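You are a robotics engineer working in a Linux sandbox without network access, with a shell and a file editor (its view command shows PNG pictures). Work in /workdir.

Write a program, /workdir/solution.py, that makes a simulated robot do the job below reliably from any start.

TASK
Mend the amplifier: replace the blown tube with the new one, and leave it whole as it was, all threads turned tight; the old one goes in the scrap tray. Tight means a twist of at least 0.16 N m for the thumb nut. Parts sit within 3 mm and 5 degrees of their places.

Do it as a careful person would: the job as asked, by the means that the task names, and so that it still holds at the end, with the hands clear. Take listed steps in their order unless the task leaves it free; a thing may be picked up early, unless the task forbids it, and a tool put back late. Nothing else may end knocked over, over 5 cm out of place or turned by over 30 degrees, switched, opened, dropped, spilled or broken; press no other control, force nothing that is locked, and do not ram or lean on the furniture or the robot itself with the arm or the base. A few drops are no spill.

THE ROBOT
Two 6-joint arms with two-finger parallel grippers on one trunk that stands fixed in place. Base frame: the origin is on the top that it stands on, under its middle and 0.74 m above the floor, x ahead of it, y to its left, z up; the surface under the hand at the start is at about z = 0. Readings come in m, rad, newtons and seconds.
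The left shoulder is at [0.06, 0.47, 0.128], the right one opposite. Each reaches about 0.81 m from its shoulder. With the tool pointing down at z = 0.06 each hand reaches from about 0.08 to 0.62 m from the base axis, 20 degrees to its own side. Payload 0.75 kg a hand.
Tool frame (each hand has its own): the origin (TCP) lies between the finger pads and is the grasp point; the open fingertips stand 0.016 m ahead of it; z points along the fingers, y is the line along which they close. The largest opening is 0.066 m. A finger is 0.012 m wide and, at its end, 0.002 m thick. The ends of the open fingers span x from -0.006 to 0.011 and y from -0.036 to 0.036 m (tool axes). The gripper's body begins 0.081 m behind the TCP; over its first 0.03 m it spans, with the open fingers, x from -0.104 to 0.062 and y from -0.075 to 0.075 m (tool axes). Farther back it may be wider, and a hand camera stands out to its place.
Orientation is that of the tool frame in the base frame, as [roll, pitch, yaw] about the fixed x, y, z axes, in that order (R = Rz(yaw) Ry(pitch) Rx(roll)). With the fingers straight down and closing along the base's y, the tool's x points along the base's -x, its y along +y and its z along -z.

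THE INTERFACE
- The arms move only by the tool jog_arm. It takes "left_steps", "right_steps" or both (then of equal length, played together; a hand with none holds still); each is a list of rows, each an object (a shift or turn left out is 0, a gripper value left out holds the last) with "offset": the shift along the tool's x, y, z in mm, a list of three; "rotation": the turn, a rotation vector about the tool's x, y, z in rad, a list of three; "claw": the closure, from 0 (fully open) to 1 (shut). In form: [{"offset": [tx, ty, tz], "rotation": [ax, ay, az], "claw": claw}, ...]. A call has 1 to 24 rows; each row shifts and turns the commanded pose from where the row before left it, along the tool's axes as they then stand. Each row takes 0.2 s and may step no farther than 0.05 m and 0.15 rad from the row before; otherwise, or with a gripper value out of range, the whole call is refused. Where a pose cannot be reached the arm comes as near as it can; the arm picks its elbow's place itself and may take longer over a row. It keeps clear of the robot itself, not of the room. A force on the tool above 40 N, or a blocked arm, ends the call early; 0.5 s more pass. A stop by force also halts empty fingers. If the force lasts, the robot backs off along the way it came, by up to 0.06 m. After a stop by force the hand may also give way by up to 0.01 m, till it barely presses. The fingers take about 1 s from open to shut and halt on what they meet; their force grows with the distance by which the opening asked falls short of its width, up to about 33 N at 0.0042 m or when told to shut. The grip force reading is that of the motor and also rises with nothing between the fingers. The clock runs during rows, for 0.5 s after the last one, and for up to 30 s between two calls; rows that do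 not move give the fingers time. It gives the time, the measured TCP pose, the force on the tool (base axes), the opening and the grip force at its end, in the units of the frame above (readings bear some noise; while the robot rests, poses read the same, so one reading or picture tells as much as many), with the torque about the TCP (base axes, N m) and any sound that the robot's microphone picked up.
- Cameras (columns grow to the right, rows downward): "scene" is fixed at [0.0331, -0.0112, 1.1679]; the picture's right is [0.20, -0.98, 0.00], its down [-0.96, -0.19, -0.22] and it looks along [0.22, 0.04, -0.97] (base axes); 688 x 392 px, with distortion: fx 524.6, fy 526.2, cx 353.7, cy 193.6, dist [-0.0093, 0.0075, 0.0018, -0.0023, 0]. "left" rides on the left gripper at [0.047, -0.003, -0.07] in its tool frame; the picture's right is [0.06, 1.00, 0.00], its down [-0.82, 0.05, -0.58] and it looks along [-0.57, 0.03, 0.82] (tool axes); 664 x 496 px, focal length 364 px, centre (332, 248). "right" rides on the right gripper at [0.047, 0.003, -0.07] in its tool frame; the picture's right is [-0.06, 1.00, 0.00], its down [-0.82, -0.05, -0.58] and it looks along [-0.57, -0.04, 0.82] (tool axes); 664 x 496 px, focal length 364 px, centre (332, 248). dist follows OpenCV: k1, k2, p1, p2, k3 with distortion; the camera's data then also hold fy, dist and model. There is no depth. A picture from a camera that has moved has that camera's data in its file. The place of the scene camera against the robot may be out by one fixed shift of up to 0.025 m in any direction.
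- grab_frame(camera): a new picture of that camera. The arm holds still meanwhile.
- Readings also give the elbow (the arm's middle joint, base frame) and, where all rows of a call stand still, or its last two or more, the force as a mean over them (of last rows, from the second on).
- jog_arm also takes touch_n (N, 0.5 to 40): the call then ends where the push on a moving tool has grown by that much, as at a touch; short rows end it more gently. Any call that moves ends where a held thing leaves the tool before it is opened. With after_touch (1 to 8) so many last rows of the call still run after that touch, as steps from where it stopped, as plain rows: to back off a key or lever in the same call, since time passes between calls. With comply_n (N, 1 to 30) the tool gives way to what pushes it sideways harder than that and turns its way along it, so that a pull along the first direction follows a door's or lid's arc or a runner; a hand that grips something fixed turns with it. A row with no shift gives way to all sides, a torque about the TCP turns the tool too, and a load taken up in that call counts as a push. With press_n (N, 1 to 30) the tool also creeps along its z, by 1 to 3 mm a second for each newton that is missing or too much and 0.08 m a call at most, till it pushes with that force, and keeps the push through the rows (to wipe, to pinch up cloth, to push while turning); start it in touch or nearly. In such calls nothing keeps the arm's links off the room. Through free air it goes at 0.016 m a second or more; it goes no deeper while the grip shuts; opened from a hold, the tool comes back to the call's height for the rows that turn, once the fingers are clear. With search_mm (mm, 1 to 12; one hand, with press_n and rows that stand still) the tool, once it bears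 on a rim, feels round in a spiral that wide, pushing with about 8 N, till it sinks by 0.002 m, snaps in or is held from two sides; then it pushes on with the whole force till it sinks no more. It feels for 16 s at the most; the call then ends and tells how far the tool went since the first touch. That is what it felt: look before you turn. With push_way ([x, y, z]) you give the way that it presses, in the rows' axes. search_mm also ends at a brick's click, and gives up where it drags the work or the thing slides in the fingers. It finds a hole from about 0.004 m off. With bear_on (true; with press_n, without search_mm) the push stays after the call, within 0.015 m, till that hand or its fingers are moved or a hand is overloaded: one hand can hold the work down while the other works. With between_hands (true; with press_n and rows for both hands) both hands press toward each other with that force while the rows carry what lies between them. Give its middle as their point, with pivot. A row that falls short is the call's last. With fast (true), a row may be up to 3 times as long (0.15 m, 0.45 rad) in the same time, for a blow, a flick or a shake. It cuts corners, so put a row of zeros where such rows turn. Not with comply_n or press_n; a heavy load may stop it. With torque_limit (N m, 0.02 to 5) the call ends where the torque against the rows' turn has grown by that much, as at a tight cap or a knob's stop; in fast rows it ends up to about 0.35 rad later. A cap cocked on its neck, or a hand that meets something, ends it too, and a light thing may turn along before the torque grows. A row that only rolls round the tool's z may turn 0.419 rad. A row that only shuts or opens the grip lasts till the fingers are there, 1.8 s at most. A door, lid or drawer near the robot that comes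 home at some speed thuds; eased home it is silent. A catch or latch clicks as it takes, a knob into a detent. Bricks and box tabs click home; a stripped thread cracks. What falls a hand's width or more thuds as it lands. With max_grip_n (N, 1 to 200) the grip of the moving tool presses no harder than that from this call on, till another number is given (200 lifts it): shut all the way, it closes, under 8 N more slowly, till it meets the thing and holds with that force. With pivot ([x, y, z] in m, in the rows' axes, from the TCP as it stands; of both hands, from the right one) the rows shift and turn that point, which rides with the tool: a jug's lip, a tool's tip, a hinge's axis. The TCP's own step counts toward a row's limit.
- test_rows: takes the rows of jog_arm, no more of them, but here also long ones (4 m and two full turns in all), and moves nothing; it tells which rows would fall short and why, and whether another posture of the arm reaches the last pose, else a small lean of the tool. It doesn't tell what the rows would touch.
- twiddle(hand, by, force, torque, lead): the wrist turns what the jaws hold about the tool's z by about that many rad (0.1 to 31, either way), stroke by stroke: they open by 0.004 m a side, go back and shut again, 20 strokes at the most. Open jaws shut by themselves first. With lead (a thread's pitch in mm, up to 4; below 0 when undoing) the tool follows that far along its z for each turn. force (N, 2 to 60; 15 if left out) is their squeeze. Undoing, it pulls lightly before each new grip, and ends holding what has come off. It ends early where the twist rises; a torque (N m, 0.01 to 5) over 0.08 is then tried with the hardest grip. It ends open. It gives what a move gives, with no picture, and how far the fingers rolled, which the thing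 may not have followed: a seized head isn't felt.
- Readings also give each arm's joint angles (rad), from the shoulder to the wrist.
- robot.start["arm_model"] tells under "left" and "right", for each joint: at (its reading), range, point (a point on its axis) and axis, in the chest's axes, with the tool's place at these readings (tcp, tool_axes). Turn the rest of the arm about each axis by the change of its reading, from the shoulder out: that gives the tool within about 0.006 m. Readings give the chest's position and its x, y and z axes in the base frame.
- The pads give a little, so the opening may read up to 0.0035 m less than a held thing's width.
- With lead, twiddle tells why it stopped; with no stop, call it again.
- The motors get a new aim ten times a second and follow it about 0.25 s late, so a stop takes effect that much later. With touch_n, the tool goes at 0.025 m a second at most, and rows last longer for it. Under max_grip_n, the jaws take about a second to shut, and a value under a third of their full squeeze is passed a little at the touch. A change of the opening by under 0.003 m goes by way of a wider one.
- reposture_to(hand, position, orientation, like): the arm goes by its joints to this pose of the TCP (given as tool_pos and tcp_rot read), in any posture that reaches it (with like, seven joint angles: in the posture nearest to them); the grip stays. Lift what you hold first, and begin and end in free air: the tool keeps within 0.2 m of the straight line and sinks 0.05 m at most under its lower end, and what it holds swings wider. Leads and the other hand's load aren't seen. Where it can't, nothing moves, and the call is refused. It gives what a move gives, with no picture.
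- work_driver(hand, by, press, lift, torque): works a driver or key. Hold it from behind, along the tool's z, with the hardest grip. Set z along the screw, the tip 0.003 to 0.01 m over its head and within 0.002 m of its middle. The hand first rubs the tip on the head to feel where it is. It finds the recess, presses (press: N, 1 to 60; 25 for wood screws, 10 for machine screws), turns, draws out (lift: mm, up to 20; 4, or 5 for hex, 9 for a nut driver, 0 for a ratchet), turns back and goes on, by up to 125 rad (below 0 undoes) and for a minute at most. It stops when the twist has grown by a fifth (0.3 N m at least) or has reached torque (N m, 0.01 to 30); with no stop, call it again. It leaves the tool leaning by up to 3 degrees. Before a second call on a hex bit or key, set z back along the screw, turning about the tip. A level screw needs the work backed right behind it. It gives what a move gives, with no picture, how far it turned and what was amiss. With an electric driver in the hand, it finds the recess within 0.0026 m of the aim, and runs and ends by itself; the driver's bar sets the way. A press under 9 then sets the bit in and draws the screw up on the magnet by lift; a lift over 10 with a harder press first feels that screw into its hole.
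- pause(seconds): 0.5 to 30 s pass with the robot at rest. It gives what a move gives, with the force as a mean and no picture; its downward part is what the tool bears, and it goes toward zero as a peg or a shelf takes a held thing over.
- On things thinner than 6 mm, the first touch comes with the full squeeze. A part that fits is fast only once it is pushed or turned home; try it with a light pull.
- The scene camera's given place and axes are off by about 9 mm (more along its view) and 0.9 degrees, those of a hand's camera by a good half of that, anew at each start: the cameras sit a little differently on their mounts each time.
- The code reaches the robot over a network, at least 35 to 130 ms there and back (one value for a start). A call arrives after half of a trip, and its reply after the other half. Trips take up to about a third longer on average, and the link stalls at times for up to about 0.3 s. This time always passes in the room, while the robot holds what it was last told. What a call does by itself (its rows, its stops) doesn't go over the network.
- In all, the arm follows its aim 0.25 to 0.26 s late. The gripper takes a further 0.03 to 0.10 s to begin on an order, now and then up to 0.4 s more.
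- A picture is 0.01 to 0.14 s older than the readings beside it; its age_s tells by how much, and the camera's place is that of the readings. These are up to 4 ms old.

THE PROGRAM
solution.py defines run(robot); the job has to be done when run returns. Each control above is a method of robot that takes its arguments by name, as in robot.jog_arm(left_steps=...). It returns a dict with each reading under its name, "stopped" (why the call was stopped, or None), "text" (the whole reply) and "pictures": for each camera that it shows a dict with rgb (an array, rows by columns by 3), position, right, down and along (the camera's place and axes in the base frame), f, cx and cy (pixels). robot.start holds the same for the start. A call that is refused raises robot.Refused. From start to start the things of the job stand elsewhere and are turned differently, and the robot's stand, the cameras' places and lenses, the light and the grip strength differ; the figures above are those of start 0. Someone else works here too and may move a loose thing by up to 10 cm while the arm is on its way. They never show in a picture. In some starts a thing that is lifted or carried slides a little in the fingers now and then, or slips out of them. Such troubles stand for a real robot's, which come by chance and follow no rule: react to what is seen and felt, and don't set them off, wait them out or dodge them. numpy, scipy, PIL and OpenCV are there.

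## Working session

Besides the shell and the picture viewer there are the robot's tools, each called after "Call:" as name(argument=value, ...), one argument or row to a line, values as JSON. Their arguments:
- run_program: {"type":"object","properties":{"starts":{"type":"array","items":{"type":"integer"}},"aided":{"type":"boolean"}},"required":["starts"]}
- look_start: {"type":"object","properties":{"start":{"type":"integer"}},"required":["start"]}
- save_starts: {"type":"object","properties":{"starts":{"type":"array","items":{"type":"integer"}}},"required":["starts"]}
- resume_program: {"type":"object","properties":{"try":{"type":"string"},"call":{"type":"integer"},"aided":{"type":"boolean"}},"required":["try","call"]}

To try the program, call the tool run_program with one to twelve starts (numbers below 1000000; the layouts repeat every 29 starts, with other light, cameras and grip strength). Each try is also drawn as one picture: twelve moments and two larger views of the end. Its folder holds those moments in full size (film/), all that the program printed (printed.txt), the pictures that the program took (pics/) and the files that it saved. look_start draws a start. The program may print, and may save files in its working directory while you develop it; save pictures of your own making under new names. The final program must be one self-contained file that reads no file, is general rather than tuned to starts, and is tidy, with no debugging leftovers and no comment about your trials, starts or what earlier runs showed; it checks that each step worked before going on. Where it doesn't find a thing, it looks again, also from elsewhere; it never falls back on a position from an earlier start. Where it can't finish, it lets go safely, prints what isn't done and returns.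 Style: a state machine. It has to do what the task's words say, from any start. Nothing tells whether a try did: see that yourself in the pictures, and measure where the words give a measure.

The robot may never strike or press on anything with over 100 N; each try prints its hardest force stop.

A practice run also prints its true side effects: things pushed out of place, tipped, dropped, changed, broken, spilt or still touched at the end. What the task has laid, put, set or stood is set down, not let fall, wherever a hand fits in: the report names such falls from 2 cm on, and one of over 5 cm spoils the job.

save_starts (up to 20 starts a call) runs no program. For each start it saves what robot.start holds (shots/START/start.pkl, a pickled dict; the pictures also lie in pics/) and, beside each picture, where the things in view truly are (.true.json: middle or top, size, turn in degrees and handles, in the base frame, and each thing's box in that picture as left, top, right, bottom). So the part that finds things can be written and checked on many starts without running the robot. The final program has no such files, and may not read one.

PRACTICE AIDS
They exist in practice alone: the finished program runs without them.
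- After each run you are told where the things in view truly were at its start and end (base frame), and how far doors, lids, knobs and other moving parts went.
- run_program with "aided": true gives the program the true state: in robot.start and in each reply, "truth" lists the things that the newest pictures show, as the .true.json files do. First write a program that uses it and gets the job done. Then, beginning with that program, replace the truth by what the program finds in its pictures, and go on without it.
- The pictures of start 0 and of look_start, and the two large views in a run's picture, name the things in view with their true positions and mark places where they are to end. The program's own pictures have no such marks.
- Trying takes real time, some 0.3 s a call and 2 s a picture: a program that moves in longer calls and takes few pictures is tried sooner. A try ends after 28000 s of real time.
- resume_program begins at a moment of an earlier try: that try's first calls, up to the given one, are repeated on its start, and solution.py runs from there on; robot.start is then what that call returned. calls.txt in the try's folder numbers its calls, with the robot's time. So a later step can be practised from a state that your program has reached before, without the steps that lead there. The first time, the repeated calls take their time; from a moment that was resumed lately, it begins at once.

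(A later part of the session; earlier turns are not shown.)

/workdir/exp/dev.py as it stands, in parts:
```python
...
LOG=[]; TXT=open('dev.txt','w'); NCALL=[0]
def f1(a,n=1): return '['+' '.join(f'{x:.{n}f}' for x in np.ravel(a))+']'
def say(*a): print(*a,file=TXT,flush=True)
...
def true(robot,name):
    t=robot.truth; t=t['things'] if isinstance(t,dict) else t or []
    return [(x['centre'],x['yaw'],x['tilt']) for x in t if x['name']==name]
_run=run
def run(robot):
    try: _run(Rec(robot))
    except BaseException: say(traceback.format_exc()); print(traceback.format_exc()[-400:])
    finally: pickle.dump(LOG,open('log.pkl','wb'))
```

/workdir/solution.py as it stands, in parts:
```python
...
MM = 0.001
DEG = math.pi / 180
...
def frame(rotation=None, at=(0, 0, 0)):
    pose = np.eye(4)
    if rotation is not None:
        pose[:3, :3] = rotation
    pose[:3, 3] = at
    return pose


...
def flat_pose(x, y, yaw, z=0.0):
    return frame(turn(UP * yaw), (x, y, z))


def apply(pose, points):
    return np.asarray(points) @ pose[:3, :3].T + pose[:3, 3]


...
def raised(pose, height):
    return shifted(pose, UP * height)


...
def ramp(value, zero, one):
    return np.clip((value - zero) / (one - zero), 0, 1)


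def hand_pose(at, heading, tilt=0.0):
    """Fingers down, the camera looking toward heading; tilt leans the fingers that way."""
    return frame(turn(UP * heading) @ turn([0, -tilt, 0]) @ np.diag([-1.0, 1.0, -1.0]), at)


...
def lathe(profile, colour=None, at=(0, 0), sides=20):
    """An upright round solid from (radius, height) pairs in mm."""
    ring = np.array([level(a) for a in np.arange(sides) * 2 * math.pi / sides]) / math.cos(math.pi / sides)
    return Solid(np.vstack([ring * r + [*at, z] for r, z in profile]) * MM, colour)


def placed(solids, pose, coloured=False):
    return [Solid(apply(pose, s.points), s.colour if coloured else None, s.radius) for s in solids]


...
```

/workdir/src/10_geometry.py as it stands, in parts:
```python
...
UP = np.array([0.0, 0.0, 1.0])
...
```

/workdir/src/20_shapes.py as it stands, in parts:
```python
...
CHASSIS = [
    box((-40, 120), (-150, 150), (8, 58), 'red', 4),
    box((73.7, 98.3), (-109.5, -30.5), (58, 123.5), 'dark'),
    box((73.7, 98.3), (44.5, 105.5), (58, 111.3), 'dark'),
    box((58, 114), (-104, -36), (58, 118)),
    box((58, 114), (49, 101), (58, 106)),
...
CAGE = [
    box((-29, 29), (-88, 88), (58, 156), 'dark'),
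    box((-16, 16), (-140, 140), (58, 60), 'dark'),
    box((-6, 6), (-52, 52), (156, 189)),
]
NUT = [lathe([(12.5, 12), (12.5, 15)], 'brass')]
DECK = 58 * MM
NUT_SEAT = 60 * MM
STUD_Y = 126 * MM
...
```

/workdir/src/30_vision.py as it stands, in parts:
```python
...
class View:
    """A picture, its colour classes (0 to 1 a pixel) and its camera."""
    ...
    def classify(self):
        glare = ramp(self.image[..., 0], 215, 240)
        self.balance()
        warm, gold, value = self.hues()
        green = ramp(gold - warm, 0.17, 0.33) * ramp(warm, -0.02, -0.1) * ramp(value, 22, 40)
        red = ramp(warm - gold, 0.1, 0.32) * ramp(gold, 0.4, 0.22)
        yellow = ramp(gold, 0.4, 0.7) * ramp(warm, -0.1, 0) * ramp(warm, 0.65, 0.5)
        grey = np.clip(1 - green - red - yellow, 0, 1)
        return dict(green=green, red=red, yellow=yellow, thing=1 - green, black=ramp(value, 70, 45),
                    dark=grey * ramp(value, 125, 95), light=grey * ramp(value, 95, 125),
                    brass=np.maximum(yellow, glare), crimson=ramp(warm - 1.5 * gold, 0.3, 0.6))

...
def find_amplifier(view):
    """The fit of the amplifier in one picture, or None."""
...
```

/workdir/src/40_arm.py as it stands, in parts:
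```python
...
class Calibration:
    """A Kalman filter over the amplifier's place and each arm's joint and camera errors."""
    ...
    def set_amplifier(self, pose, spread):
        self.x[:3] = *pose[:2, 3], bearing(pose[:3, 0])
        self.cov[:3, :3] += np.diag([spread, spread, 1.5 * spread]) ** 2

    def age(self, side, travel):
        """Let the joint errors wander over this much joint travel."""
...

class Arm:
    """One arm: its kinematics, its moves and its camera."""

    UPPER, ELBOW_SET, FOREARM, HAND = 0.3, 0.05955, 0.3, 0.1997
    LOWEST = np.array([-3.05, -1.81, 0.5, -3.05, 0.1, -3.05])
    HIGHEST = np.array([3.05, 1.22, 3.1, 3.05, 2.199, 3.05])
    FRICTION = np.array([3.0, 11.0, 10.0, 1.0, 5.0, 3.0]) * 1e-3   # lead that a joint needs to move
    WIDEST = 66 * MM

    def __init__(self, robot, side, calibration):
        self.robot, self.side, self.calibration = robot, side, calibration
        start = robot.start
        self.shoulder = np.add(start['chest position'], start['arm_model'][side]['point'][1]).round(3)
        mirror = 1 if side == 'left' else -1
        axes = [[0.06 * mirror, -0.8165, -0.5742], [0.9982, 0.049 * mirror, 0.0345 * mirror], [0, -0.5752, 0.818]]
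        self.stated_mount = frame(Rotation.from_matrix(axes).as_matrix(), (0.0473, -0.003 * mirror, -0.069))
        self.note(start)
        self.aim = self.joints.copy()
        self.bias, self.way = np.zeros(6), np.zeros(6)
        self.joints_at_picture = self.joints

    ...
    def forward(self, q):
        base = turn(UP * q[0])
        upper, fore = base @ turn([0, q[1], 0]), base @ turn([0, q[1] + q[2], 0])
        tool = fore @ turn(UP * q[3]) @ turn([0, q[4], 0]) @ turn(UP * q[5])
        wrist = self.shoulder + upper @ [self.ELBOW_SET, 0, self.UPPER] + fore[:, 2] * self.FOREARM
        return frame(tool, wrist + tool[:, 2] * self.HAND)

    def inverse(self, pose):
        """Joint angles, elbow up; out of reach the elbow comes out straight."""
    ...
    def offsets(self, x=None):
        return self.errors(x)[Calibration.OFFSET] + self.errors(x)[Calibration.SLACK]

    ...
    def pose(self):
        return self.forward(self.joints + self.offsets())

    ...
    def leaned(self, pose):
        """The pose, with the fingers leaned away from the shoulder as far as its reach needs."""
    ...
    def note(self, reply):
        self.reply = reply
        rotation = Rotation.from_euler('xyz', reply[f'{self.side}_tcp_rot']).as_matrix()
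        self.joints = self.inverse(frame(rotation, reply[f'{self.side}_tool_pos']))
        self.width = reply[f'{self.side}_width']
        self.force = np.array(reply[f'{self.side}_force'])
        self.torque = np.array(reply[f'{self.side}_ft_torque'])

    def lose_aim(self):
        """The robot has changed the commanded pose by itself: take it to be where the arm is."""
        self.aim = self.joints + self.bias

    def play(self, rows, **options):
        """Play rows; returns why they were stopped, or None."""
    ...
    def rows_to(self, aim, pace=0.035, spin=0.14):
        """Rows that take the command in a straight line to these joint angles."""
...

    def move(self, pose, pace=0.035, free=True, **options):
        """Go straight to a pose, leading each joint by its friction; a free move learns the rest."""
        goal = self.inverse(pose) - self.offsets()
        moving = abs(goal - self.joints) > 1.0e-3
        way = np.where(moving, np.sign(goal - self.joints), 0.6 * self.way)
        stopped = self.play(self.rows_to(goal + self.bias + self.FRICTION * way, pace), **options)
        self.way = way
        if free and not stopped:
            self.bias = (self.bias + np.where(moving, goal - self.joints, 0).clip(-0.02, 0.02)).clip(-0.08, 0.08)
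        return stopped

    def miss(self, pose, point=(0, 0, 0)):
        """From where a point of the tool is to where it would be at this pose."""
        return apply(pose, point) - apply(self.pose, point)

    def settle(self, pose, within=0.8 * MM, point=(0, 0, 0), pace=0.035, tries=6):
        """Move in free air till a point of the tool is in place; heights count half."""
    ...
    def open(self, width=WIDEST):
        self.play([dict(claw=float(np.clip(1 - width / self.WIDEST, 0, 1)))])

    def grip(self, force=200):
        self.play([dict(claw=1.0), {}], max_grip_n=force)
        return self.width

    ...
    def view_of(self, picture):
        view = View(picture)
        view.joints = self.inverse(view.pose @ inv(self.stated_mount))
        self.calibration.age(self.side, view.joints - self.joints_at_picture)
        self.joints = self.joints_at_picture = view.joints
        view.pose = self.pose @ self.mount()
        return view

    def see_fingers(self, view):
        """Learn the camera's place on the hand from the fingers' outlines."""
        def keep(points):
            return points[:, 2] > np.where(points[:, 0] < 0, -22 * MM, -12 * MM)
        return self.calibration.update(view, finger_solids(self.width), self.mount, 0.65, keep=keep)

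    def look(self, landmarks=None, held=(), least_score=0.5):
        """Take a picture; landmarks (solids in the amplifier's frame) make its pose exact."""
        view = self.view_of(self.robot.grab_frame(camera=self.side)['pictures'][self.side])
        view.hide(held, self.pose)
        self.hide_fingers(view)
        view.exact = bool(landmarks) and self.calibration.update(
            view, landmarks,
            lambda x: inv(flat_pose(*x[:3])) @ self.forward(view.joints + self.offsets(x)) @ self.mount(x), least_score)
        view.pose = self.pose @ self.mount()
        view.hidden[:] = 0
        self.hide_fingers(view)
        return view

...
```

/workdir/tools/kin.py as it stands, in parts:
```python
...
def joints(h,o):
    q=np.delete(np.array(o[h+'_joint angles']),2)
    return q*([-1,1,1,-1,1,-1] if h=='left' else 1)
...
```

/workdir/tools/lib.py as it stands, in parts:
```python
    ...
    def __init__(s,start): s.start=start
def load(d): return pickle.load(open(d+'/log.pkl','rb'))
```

View /workdir/view/a.png

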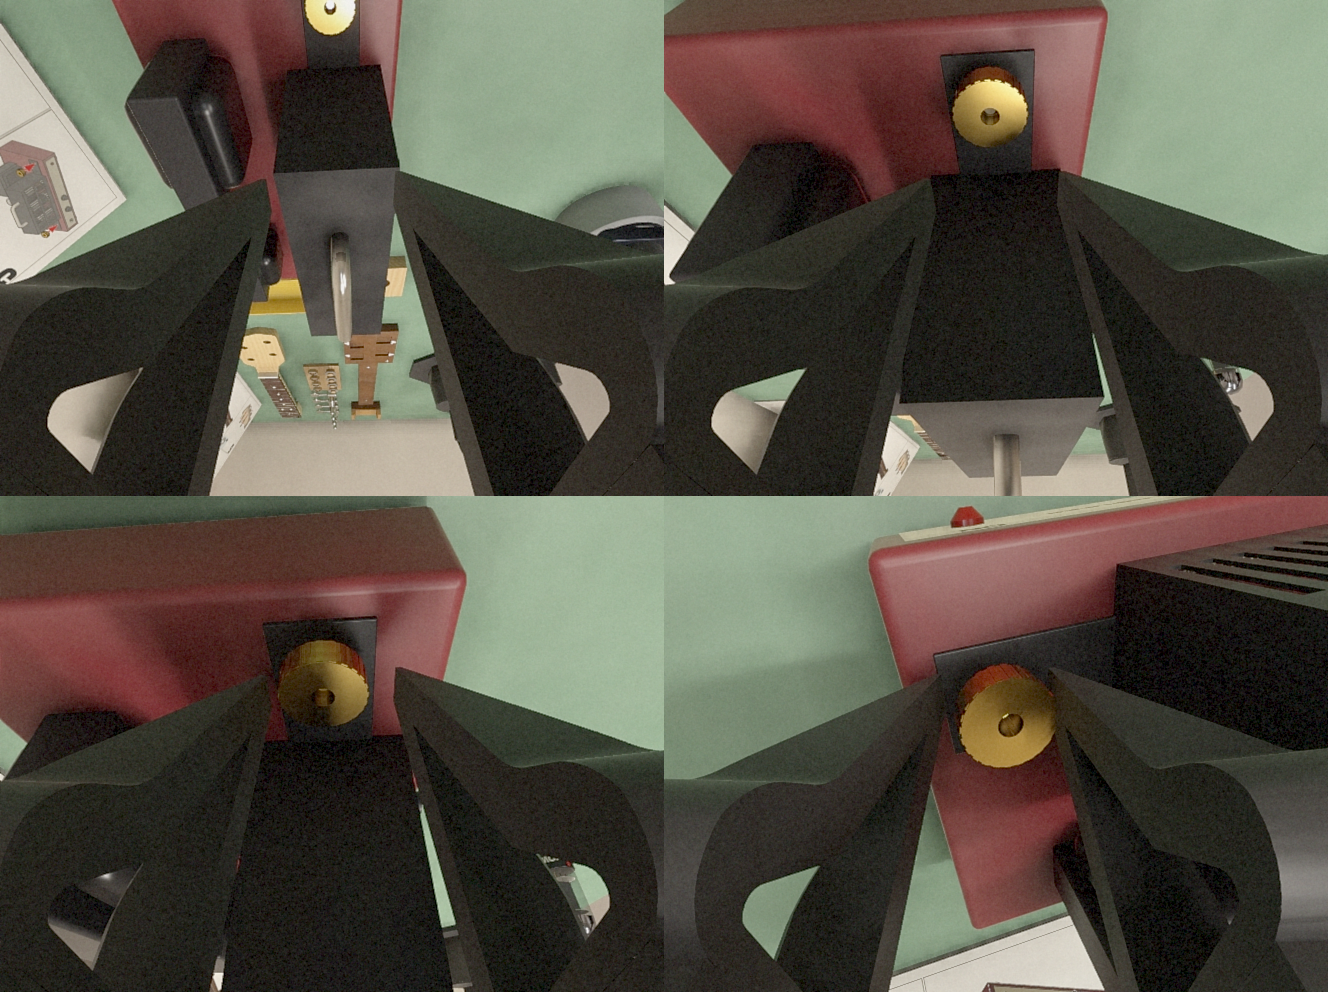

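```bash
cd /workdir && python3 - <<'E'
import re
p='src/40_arm.py'; s=open(p).read()
s=s.replace('''class Arm:
    """One arm''','''class Lag:
    """Learns how far each joint trails its command: by a sag, and by friction along its way."""

    FRICTION = np.array([3.0, 9.0, 8.0, 3.0, 5.0, 4.0]) * 1e-3

    def __init__(self):
        self.x = np.c_[np.zeros(6), self.FRICTION]
        self.cov = np.array([np.diag([5e-3, 0.4 * friction]) ** 2 for friction in self.FRICTION])

    def lead(self, way):
        return self.x[:, 0] + self.x[:, 1] * way

    def doubt(self, spread):
        self.cov[:, 0, 0] += spread ** 2

    def learn(self, way, travel, lag):
        self.doubt(1e-3 + 0.02 * min(norm(travel), 0.4))
        for k in np.flatnonzero(abs(way) == 1):
            slope = np.array([1, way[k]])
            noise = 1.2e-3 + 0.02 * min(norm(travel), 0.3)
            gain = self.cov[k] @ slope / (slope @ self.cov[k] @ slope + noise ** 2)
            self.x[k] += gain * np.clip(lag[k] - slope @ self.x[k], -0.025, 0.025)
            self.cov[k] -= np.outer(gain, slope @ self.cov[k])
        self.x = self.x.clip([-0.07, 0], [0.07, 0.03])


class Arm:
    """One arm''')
s=s.replace('''    FRICTION = np.array([3.0, 11.0, 10.0, 1.0, 5.0, 3.0]) * 1e-3   # lead that a joint needs to move
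''','')
s=s.replace("self.bias, self.way = np.zeros(6), np.zeros(6)","self.lag, self.way = Lag(), np.zeros(6)")
s=s.replace('''        rotation = Rotation.from_euler('xyz', reply[f'{self.side}_tcp_rot']).as_matrix()
        self.joints = self.inverse(frame(rotation, reply[f'{self.side}_tool_pos']))
''','''        self.joints = np.delete(reply[f'{self.side}_joint angles'], 2)
''')
s=s.replace("        self.aim = self.joints + self.bias\n","        self.aim, self.way = self.joints.copy(), np.zeros(6)\n        self.lag.doubt(0.01)\n")
a=s.index("    def move(self"); b=s.index("    def miss(")
s=s[:a]+'''    def roll_rows(self, angle, spin=0.418):
        count = max(1, math.ceil(abs(angle) / spin))
        self.aim = self.aim + [0, 0, 0, 0, 0, angle]
        return [dict(rotation=[0.0, 0.0, float(angle / count)])] * count

    def move(self, pose, pace=0.035, free=True, **options):
        """Go straight to a pose, leading each joint by its lag, which a free move also learns."""
        goal = self.inverse(pose) - self.offsets()
        travel = goal - self.joints
        self.way = np.where(abs(travel) > 1.0e-3, np.sign(travel), 0.5 * self.way)
        stopped = self.play(self.rows_to(goal + self.lag.lead(self.way), pace) + [{}], **options)
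        if free and not stopped:
            self.lag.learn(self.way, travel, self.aim - self.joints)
        return stopped

'''+s[b:]
s=s.replace('''        view.joints = self.inverse(view.pose @ inv(self.stated_mount))
        self.calibration.age(self.side, view.joints - self.joints_at_picture)
        self.joints = self.joints_at_picture = view.joints
''','''        self.calibration.age(self.side, self.joints - self.joints_at_picture)
        self.joints_at_picture = self.joints
''').replace("self.forward(view.joints +","self.forward(self.joints +")
open(p,'w').write(s)
p='src/20_shapes.py'; s=open(p).read()
s=s.replace("NUT = [lathe([(12.5, 12), (12.5, 15)], 'brass')]","NUT = [lathe([(12.4, 5), (12.4, 15)], 'brass')]")
open(p,'w').write(s)
p='src/30_vision.py'; s=open(p).read()
s=s.replace("brass=np.maximum(yellow, glare),","brass=np.maximum(ramp(gold, 0.4, 0.7) * ramp(warm, -0.15, -0.05), glare),\n                   ")
open(p,'w').write(s)
p='exp/dev.py'; s=open(p).read()
s=s.replace("_run=run\n",'''import io,base64,zlib
class _P(pickle.Pickler):
    def persistent_id(s,o):
        if isinstance(o,Rec): return 'robot'
        if isinstance(o,type) and globals().get(o.__name__) is o and o.__module__==__name__: return o.__name__
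        if isinstance(o,View): return 'none'
def snap(tag,obj):
    b=io.BytesIO(); _P(b).dump((NCALL[0],NFIT[0],obj)); open(f'snap_{NCALL[0]:04d}_{tag}.txt','w').write(base64.b64encode(zlib.compress(b.getvalue())).decode()); say('--- snap',NCALL[0],tag)
def unsnap(robot):
    u=pickle.Unpickler(io.BytesIO(zlib.decompress(base64.b64decode(SNAP)))); u.persistent_load=lambda n:robot if n=='robot' else globals().get(n)
    NCALL[0],NFIT[0],obj=u.load(); return obj
_look=Arm.look
VIEWS=[]
def look(s,*a,**k):
    v=_look(s,*a,**k); VIEWS.append(dict(call=NCALL[0],log=len(LOG)-1,side=s.side,pose=v.pose,tool=s.pose,width=s.width,amp=flat_pose(*s.calibration.x[:3]),exact=v.exact)); return v
Arm.look=look
_run=run
''').replace("finally: pickle.dump(LOG,open('log.pkl','wb'))","finally: pickle.dump(LOG,open('log.pkl','wb')); pickle.dump(VIEWS,open('views.pkl','wb'))")
open(p,'w').write(s)
E
cat > tools/build <<'E'
#!/bin/bash
# build EXP [SNAPFILE] : experiment build
cd /workdir; (cat src/[1234]*.py exp/common.py exp/$1.py; [ -n "$2" ] && echo "SNAP='$(cat $2)'"; cat exp/dev.py) > solution.py; python3 -m py_compile solution.py
E
chmod +x tools/build
cat > exp/common.py <<'E'
def setup(robot):
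    cal=Calibration(); R=Arm(robot,'right',cal); L=Arm(robot,'left',cal)
    cal.set_amplifier(find_amplifier(View(robot.start['pictures']['scene'])).pose,0.02)
    for a in (R,L): a.see_fingers(a.view_of(robot.start['pictures'][a.side]))
    marks=CHASSIS+CAGE+placed(NUT,frame(None,(0,STUD_Y,NUT_SEAT)),True)+placed(NUT,frame(None,(0,-STUD_Y,NUT_SEAT)),True)
    for hd,at in ((0,(0.05,0,.27)),(1.6,(0.03,-0.03,.29)),(3.0,(0.03,-.05,.27))):
        R.move(R.leaned(hand_pose(apply(AMP(R),at),hd,-0.25))); R.look(marks)
    return cal,R,L,marks
def AMP(arm): return flat_pose(*arm.calibration.x[:3])
def nut_hand(arm,sy,z,pz=11): return AMP(arm)@hand_pose((0,sy*STUD_Y,z),-sy*math.pi/2,15*DEG)@frame(None,(0,0,-pz*MM))
def relax(arm):
    arm.way*=0; arm.play(arm.rows_to(arm.joints+arm.lag.lead(0)))
OPEN=dict(claw=1-34/66)
def stroke(arm,back,by,force=10,**kw):
    return arm.play([OPEN]+arm.roll_rows(back)+[{},dict(claw=1.0)]+arm.roll_rows(by),max_grip_n=force,**kw)
def nutz(robot,arm):
    say('=====',[(f1(np.array(c)/MM,0),y,t) for c,y,t in true(robot,'thumb nut')])
E
cat > exp/e7.py <<'E'
def run(robot):
    cal,R,L,marks=setup(robot); arm=R; sy=-1
    arm.open(0.034)
    arm.move(nut_hand(arm,sy,0.22)); arm.look(marks)
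    arm.move(nut_hand(arm,sy,0.12)); arm.look(marks)
    arm.settle(nut_hand(arm,sy,0.087)); arm.look(marks)
    arm.settle(nut_hand(arm,sy,0.072),pace=0.008); relax(arm)
    snap('atnut',(cal,R,L,marks))
    arm.play(arm.roll_rows(0.3)); arm.grip(200)
    for k in range(8): arm.play(arm.roll_rows(-0.02 if k<5 else -0.1667))
    stroke(arm,0.3+1.04,-2.08)
    for k in range(20):
        stroke(arm,2.08,-2.08)
        if k%2 and k>6: arm.look(); nutz(robot,arm)
    stroke(arm,2.08,-1.04); arm.look(); nutz(robot,arm)
    snap('loose',(cal,R,L,marks))
    arm.move(raised(arm.pose,0.012),pace=0.004,free=False); arm.look(); nutz(robot,arm)
    arm.move(raised(arm.pose,0.02),pace=0.004,free=False); arm.look(); nutz(robot,arm)
    snap('off',(cal,R,L,marks))
E
tools/build e7
```

```text
(no output)
```

Call:
run_program(
  starts=[0],
  aided=true,
)

```text
start 0: the program ran to its end; ended at 147 s after 65 calls; force stops 0; side effects: amp nut1 is still touched; picture: runs/009_start0/film.png
truly, at the start (base frame, m): tube cage middle [0.297, -0.13, 0.123], turned -90.0 degrees; new tube middle [0.092, 0.037, 0.043], turned -19.0 degrees; thumb nut middle [0.297, -0.004, 0.068], turned -90.0 degrees; thumb nut middle [0.297, -0.256, 0.068], turned -90.0 degrees; scrap tray inside top [0.392, 0.105, 0.004], turned -90.0 degrees; tuner washer middle [0.338, 0.455, 0.016], turned 90.0 degrees; tuner washer middle [0.338, 0.495, 0.016], turned 90.0 degrees; tuner nut middle [0.376, 0.455, 0.012], turned 90.0 degrees; tuner nut middle [0.376, 0.495, 0.012], turned 90.0 degrees; tube amplifier middle [0.331, -0.13, 0.062], turned -90.0 degrees; peg board middle [0.357, 0.515, 0.01], turned -90.0 degrees; bass tuner middle [0.365, 0.637, 0.027], turned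 -90.0 degrees; bass neck middle [0.467, 0.516, 0.016], turned -90.0 degrees; bass tuner middle [0.365, 0.691, 0.027], turned -90.0 degrees; amplifier leaflet middle [0.624, -0.275, 0.133], turned -89.0 degrees; bass neck leaflet middle [0.641, 0.51, 0.133], turned -90.0 degrees
truly, at the end (base frame, m): tube cage middle [0.297, -0.13, 0.123], turned -90.0 degrees; new tube middle [0.092, 0.037, 0.043], turned -19.0 degrees; thumb nut middle [0.297, -0.004, 0.068], turned -90.0 degrees; thumb nut middle [0.295, -0.255, 0.103], turned 100.0 degrees; scrap tray inside top [0.392, 0.105, 0.004], turned -90.0 degrees; tube amplifier middle [0.33, -0.13, 0.062], turned -90.0 degrees; amplifier leaflet middle [0.624, -0.275, 0.133], turned -89.0 degrees; tuner washer middle [0.338, 0.455, 0.016], turned 90.0 degrees; tuner washer middle [0.338, 0.495, 0.016], turned 90.0 degrees; tuner nut middle [0.376, 0.455, 0.012], turned 90.0 degrees; tuner nut middle [0.376, 0.495, 0.012], turned 90.0 degrees; peg board middle [0.357, 0.515, 0.01], turned -90.0 degrees; bass tuner middle [0.365, 0.637, 0.027], turned -90.0 degrees; bass neck middle [0.467, 0.516, 0.016], turned -90.0 degrees; tube rest middle [0.247, 0.095, 0.01], turned -90.0 degrees; scrap tray middle [0.392, 0.105, 0.016], turned -90.0 degrees
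```

```bash
cd /workdir; cat $(tools/last)/dev.txt | cut -c1-200 | tail -n +7
```

```text
#0   fit7 setup/see_fingers score 0.95 n 81 chi 2.7 (0.0s)
#1 t3 r jog 6 | [321.6 -146.1 270.1][-0.5 14.4] hd 0.1 F[-4 -3 -4] Tz-0.03 w65.9
#2   fit8 look/look score 0.89 n 178 chi 2.8 (0.2s)
#3 t7 r jog 16 | [332.6 -152.8 288.5][-14.6 -0.3] hd 91.8 F[-3 -4 -4] Tz0.04 w65.9
#4   fit9 look/look score 0.90 n 189 chi 1.2 (0.2s)
#5 t11 r jog 14 | [333.2 -173.0 265.8][-2.2 -14.3] hd 171.8 F[3 4 1] Tz-0.04 w65.9
#6   fit10 look/look score 0.79 n 173 chi 0.7 (0.2s)
#7 t13 r jog 1 | [332.5 -174.5 266.4][-2.2 -14.5] hd 172.2 F[2 2 1] Tz-0.03 w34.0
#8 t16 r jog 15 | [302.4 -252.8 231.7][15.5 -0.3] hd 90.0 F[3 1 0] Tz0.02 w34.0
#9   fit11 look/look score 0.82 n 111 chi 0.7 (0.1s)
#10 t18 r jog 4 | [302.7 -250.5 131.9][14.9 0.0] hd 90.5 F[0 1 1] Tz-0.01 w34.0
#11   fit12 look/look score 0.81 n 121 chi 1.2 (0.1s)
#12 t20 r jog 2 | [303.8 -254.2 98.0][15.3 -0.1] hd 90.5 F[1 0 1] Tz0.00 w34.0
#13 t21 r jog 2 | [302.0 -255.2 96.7][14.7 0.6] hd 90.2 F[-1 -1 -1] Tz-0.03 w34.0
#14 t22 r jog 2 | [301.8 -254.2 97.9][14.7 0.2] hd 90.4 F[1 -0 -2] Tz0.04 w34.0
#15 t23 r jog 2 | [304.5 -251.2 98.6][15.5 -0.7] hd 90.2 F[2 -0 2] Tz0.03 w34.0
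#16 t24 r jog 2 | [302.6 -252.9 98.3][15.2 0.0] hd 90.8 F[-1 1 1] Tz-0.03 w34.0
#17   fit13 look/look score 0.45 n 73 chi 0.9 (0.1s)
#18 t26 r jog 4 | [301.0 -254.9 82.5][14.9 -0.1] hd 90.3 F[0 -0 2] Tz0.03 w34.0
#19 t27 r jog 2 | [300.7 -253.9 82.7][14.8 0.3] hd 90.5 F[-2 -1 -0] Tz0.00 w34.0
#20 t28 r jog 2 | [301.9 -253.3 82.1][14.8 0.2] hd 90.1 F[-1 -2 1] Tz-0.01 w34.0
#21 t29 r jog 1 | [301.5 -252.8 82.1][14.8 0.3] hd 90.0 F[1 -1 -0] Tz-0.01 w34.0
--- snap 21 atnut
#22 t30 r jog 1 | [301.5 -252.8 82.1][14.8 0.3] hd 73.3 F[0 1 -2] Tz0.01 w34.0
#23 t31 r jog 2 max_grip_n=200 | [302.4 -253.9 82.0][14.8 0.2] hd 72.5 F[2 1 1] Tz-0.01 w22.8
#24 t32 r jog 1 | [302.5 -254.2 82.0][14.7 0.1] hd 73.6 F[0 -2 0] Tz-0.07 w22.8
#25 t32 r jog 1 | [302.5 -254.2 82.0][14.7 0.1] hd 74.8 F[-0 -1 -0] Tz-0.12 w22.6
#26 t33 r jog 1 | [302.7 -253.9 82.5][14.7 0.2] hd 75.9 F[0 -2 0] Tz-0.09 w22.6
#27 t34 r jog 1 | [303.2 -254.0 82.5][14.7 0.0] hd 77.1 F[-1 -3 -0] Tz-0.03 w22.6
#28 t35 r jog 1 | [303.1 -253.8 82.5][14.8 0.0] hd 78.5 F[-1 -3 -1] Tz-0.03 w22.4
#29 t36 r jog 1 | [302.6 -254.1 82.0][14.8 0.2] hd 87.1 F[2 1 -0] Tz0.03 w22.2
#30 t37 r jog 1 | [302.6 -254.1 82.0][14.8 0.2] hd 96.5 F[1 -2 1] Tz0.01 w22.2
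#31 t38 r jog 1 | [302.8 -254.0 82.1][14.8 0.1] hd 106.0 F[2 -1 1] Tz0.01 w22.4
#32 t42 r jog 12 max_grip_n=10 | [302.1 -253.3 82.1][14.8 0.2] hd 149.2 F[1 0 0] Tz-0.04 w25.3
#33 t47 r jog 13 max_grip_n=10 | [302.9 -253.6 82.1][14.9 0.0] hd 149.2 F[2 -0 0] Tz0.01 w23.8
#34 t52 r jog 13 max_grip_n=10 | [303.0 -253.6 82.7][14.9 -0.1] hd 149.0 F[2 -1 0] Tz-0.05 w25.3
#35 t56 r jog 13 max_grip_n=10 | [302.6 -253.1 82.7][14.9 -0.0] hd 149.0 F[-1 -3 -0] Tz-0.04 w23.8
#36 t61 r jog 13 max_grip_n=10 | [303.2 -253.2 83.3][15.0 -0.0] hd 149.4 F[0 -0 0] Tz-0.03 w24.5
#37 t66 r jog 13 max_grip_n=10 | [301.8 -252.9 82.8][15.0 0.2] hd 149.1 F[-1 -1 2] Tz-0.05 w23.9
#38 t71 r jog 13 max_grip_n=10 | [302.5 -253.0 82.8][15.0 -0.0] hd 149.5 F[-1 -2 3] Tz-0.02 w23.8
#39 t75 r jog 13 max_grip_n=10 | [302.9 -253.5 82.8][15.0 -0.1] hd 149.0 F[0 0 0] Tz-0.01 w25.3
#40 t80 r jog 13 max_grip_n=10 | [302.8 -253.2 82.9][15.0 -0.0] hd 149.1 F[1 -0 2] Tz-0.03 w23.8
===== [('[297 -4 68]', -90.0, 0), ('[297 -256 70]', -146.0, 0)]
#42 t85 r jog 13 max_grip_n=10 | [301.2 -251.9 82.8][15.0 0.2] hd 149.5 F[-1 -0 -1] Tz-0.07 w23.9
#43 t89 r jog 13 max_grip_n=10 | [303.0 -253.5 82.8][15.0 -0.1] hd 148.8 F[3 2 -0] Tz-0.04 w25.5
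===== [('[297 -4 68]', -90.0, 0), ('[297 -256 71]', 62.0, 0)]
#45 t94 r jog 13 max_grip_n=10 | [303.6 -253.4 82.8][15.0 -0.2] hd 149.0 F[4 2 -0] Tz0.01 w23.6
#46 t99 r jog 13 max_grip_n=10 | [304.2 -253.9 83.4][15.0 -0.2] hd 149.0 F[3 2 0] Tz-0.09 w23.8
===== [('[297 -4 68]', -90.0, 0), ('[297 -256 71]', -101.0, 0)]
#48 t104 r jog 13 max_grip_n=10 | [301.7 -252.5 82.8][15.0 0.1] hd 149.4 F[-0 0 -0] Tz-0.02 w23.8
#49 t109 r jog 13 max_grip_n=10 | [303.4 -253.4 82.8][15.0 -0.2] hd 148.7 F[1 0 0] Tz-0.05 w25.3
===== [('[297 -4 68]', -90.0, 0), ('[297 -256 72]', 106.0, 0)]
#51 t114 r jog 13 max_grip_n=10 | [303.1 -253.1 82.8][15.0 -0.2] hd 148.8 F[2 1 1] Tz-0.06 w23.6
#52 t118 r jog 13 max_grip_n=10 | [304.1 -253.2 83.4][15.0 -0.3] hd 149.0 F[1 1 -0] Tz-0.06 w23.6
===== [('[297 -4 68]', -90.0, 0), ('[297 -256 73]', -55.0, 0)]
#54 t123 r jog 13 max_grip_n=10 | [303.7 -253.2 83.4][15.0 -0.2] hd 148.9 F[2 1 0] Tz-0.04 w25.1
#55 t128 r jog 13 max_grip_n=10 | [303.7 -253.2 83.4][15.0 -0.2] hd 148.9 F[4 1 1] Tz0.00 w23.6
===== [('[297 -4 68]', -90.0, 0), ('[297 -256 73]', 169.0, 0)]
#57 t133 r jog 13 max_grip_n=10 | [302.1 -252.4 82.9][15.0 0.0] hd 149.5 F[-0 -0 -1] Tz-0.02 w23.4
#58 t138 r jog 13 max_grip_n=10 | [302.8 -252.7 83.4][15.1 0.0] hd 149.3 F[-0 -1 1] Tz-0.03 w22.8
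===== [('[297 -4 68]', -90.0, 0), ('[297 -256 75]', 36.0, 7)]
#60 t142 r jog 11 max_grip_n=10 | [302.2 -253.1 82.8][15.0 0.1] hd 89.8 F[2 2 -0] Tz0.01 w24.1
===== [('[297 -4 68]', -90.0, 0), ('[297 -256 75]', 100.0, 6)]
--- snap 61 loose
#62 t145 r jog 6 | [301.6 -252.9 93.3][14.9 0.2] hd 90.0 F[-0 -0 -4] Tz-0.03 w24.1
===== [('[297 -4 68]', -90.0, 0), ('[296 -256 85]', 99.0, 7)]
#64 t147 r jog 6 | [300.5 -252.2 111.6][15.1 0.4] hd 90.2 F[0 -0 -2] Tz-0.06 w24.1
===== [('[297 -4 68]', -90.0, 0), ('[295 -255 103]', 100.0, 7)]
--- snap 65 off
```

```bash
cd /workdir && cat > tools/pics.py <<'E'
# pics.py RUN cols scale [crop x0,y0,x1,y1|-] call|fitN ...
import sys,pickle,cv2,numpy as np
d=sys.argv[1]; cols=int(sys.argv[2]); sc=float(sys.argv[3]); crop=sys.argv[4]
L=None; ims=[]
for a in sys.argv[5:]:
    if a[0]=='f': im=cv2.imread(f'{d}/fit{int(a[1:]):03d}.jpg')[:,-664:] if a[-1]!='s' else None
    else:
        if L is None: L=pickle.load(open(d+'/log.pkl','rb')); V=pickle.load(open(d+'/views.pkl','rb')); off=V[0]['call']-V[0]['log']
        im=list(L[int(a)-off][2]['pictures'].values())[0]['rgb'][...,::-1]; im=(255*(im/255)**0.65).astype(np.uint8)
        if im.shape[0]!=496: im=cv2.copyMakeBorder(cv2.resize(im,(664,378)),0,118,0,0,cv2.BORDER_CONSTANT)
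    if crop!='-': x0,y0,x1,y1=map(int,crop.split(',')); im=im[y0:y1,x0:x1]
    im=cv2.resize(im,None,fx=sc,fy=sc,interpolation=cv2.INTER_AREA if sc<1 else cv2.INTER_CUBIC); cv2.putText(im,a,(3,14),0,0.5,(0,255,255),1); ims.append(im)
while len(ims)%cols: ims.append(ims[0]*0)
cv2.imwrite('/workdir/view/a.png',np.vstack([np.hstack(ims[i:i+cols]) for i in range(0,len(ims),cols)]))
E
python3 tools/pics.py runs/009_start0 3 1.2 170,0,500,300 f12 f13 59 61 63 65
```

```text
(no output)
```

View /workdir/view/a.png

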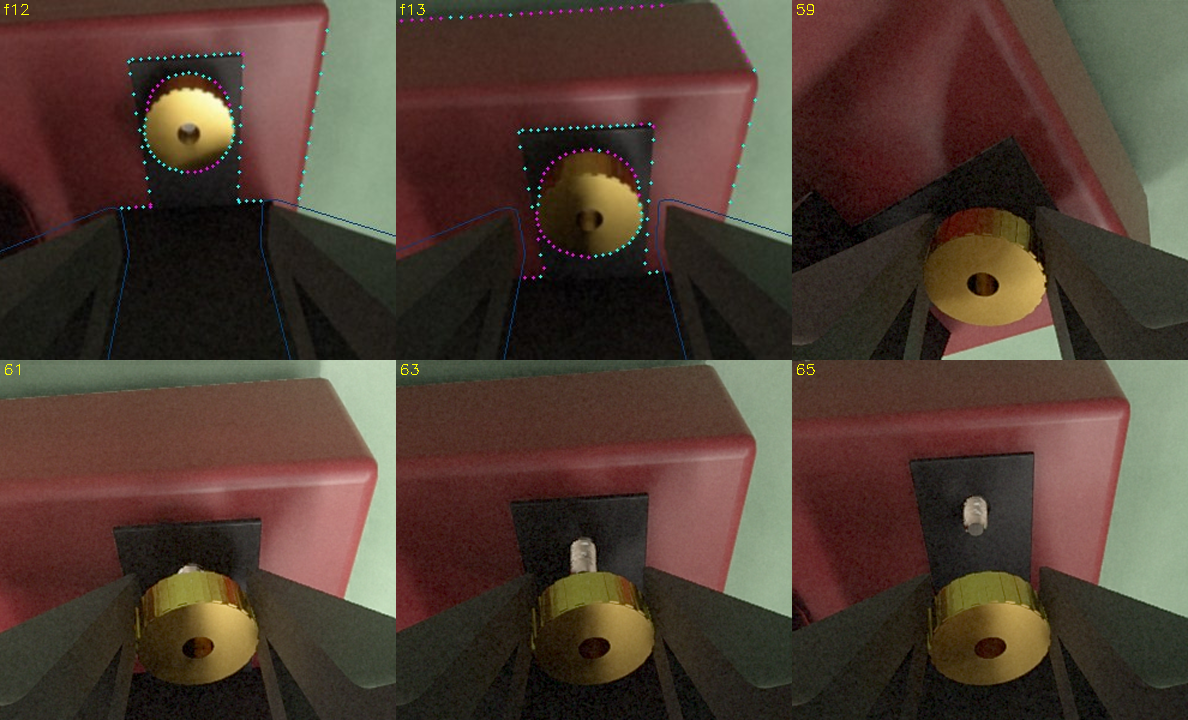

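```bash
cd /workdir && cat >> exp/common.py <<'E'
def nut_at(p,hd,pz=11): return hand_pose(p,hd,15*DEG)@frame(None,(0,0,-pz*MM))
def tr(robot,*names):
    say('=====',[(n,f1(np.array(c)/MM,0),y,t) for n in names for c,y,t in true(robot,n)])
E
cat > exp/e8.py <<'E'
def run(robot):
    cal,R,L,marks=unsnap(robot); arm=R
    arm.move(nut_at((0.297,-0.34,0.12),1.57)); arm.look()
    arm.move(nut_at((0.297,-0.34,0.03),1.57)); arm.look()
    arm.move(nut_at((0.297,-0.34,0.002),1.57),pace=0.004,free=False); arm.look(); tr(robot,'thumb nut')
    relax(arm); arm.open(0.04); arm.move(nut_at((0.297,-0.34,0.06),1.57)); arm.look(); tr(robot,'thumb nut')
    arm.move(nut_at((0.30,-0.42,0.25),0.5))
    marks=marks[:-1]
    arm=L; sy=1
    for hd,at in ((-1.6,(0.03,0.1,.27)),(0,(0.05,0.1,.27)),(-3.0,(0.03,.1,.27))):
        arm.move(arm.leaned(hand_pose(apply(AMP(arm),at),hd,-0.25))); arm.look(marks)
    arm.open(0.034)
    arm.move(arm.leaned(nut_hand(arm,sy,0.2))); arm.look(marks)
    arm.move(nut_hand(arm,sy,0.12)); arm.look(marks)
    arm.settle(nut_hand(arm,sy,0.087)); arm.look(marks)
    arm.settle(nut_hand(arm,sy,0.073),pace=0.008); relax(arm)
    arm.grip(200); arm.play(arm.roll_rows(-1.57))
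    for k in range(10):
        stroke(arm,3.14,-3.14)
        if k%3==0: arm.look(); tr(robot,'thumb nut')
    for k in range(10):
        stroke(arm,3.14 if k==0 else 1.57,-1.57); p=arm.pose
        arm.move(raised(p,0.008),pace=0.004,free=False); arm.look(); tr(robot,'thumb nut')
        if arm.pose[2,3]-p[2,3]>0.005: break
        arm.move(p,pace=0.004,free=False)
    arm.move(raised(arm.pose,0.03),pace=0.008,free=False); arm.look(); tr(robot,'thumb nut')
    q=np.array([0.17,0.16,0])
    arm.move(nut_at(q+UP*0.12,-1.57)); arm.look()
    arm.move(nut_at(q+UP*0.03,-1.57))
    arm.move(nut_at(q+UP*0.002,-1.57),pace=0.004,free=False)
    relax(arm); arm.open(0.04); arm.move(nut_at(q+UP*0.06,-1.57)); arm.look(); tr(robot,'thumb nut')
    arm.move(nut_at((0.25,0.35,0.25),-0.5))
    snap('nutsoff',(cal,R,L,marks))
    arm=R; marks=CHASSIS+CAGE
    H=lambda z:AMP(R)@hand_pose((0,0,z),math.pi/2)
    arm.move(H(0.25)); arm.look(marks)
    arm.move(H(0.21)); arm.look(marks)
    arm.settle(H(0.182),pace=0.01); relax(arm); arm.look(marks); arm.grip(200); arm.look(); tr(robot,'tube cage')
    for z in (.19,.2,.24,.29):
        arm.lag.doubt(0.01); arm.move(H(z),pace=0.008,free=z>.19); arm.look(); tr(robot,'tube cage')
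    snap('cageup',(cal,R,L,marks))
E
tools/build e8 runs/009_start0/snap_0065_off.txt
```

```text
(no output)
```

Call:
resume_program(
  try="009_start0",
  call=65,
  aided=true,
)

```text
start 0: the program ran to its end; ended at 308 s after 86 calls; force stops 10, the hardest at 55 N; side effects: amp chassis was pushed out of place; amp cage is still touched; picture: runs/010_start0/film.png
truly, at the start (base frame, m): tube cage middle [0.297, -0.13, 0.123], turned -90.0 degrees; new tube middle [0.092, 0.037, 0.043], turned -19.0 degrees; thumb nut middle [0.297, -0.004, 0.068], turned -90.0 degrees; thumb nut middle [0.297, -0.256, 0.068], turned -90.0 degrees; scrap tray inside top [0.392, 0.105, 0.004], turned -90.0 degrees; tuner washer middle [0.338, 0.455, 0.016], turned 90.0 degrees; tuner washer middle [0.338, 0.495, 0.016], turned 90.0 degrees; tuner nut middle [0.376, 0.455, 0.012], turned 90.0 degrees; tuner nut middle [0.376, 0.495, 0.012], turned 90.0 degrees; tube amplifier middle [0.331, -0.13, 0.062], turned -90.0 degrees; peg board middle [0.357, 0.515, 0.01], turned -90.0 degrees; bass tuner middle [0.365, 0.637, 0.027], turned -90.0 degrees; bass neck middle [0.467, 0.516, 0.016], turned -90.0 degrees; bass tuner middle [0.365, 0.691, 0.027], turned -90.0 degrees; amplifier leaflet middle [0.624, -0.275, 0.133], turned -89.0 degrees; bass neck leaflet middle [0.641, 0.51, 0.133], turned -90.0 degrees
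truly, at the end (base frame, m): tube cage middle [0.283, -0.144, 0.141], turned -87.0 degrees; rectifier tube middle [0.282, -0.201, 0.117], turned -87.0 degrees; new tube middle [0.092, 0.037, 0.043], turned -19.0 degrees; thumb nut middle [0.268, -0.02, 0.083], turned -87.0 degrees; scrap tray inside top [0.392, 0.105, 0.004], turned -90.0 degrees; tube amplifier middle [0.307, -0.144, 0.072], turned -87.0 degrees; bass tuner middle [0.365, 0.799, 0.027], turned -90.0 degrees; bass tuner middle [0.365, 0.745, 0.027], turned -90.0 degrees; bass tuner middle [0.365, 0.691, 0.027], turned -90.0 degrees; bass tuner middle [0.365, 0.637, 0.027], turned -90.0 degrees; tube rest middle [0.247, 0.095, 0.01], turned -90.0 degrees; scrap tray middle [0.392, 0.105, 0.016], turned -90.0 degrees; amplifier leaflet middle [0.624, -0.275, 0.133], turned -89.0 degrees; peg board middle [0.357, 0.515, 0.01], turned -90.0 degrees; bass neck middle [0.467, 0.516, 0.016], turned -90.0 degrees; tuner washer middle [0.338, 0.495, 0.016], turned 90.0 degrees
```

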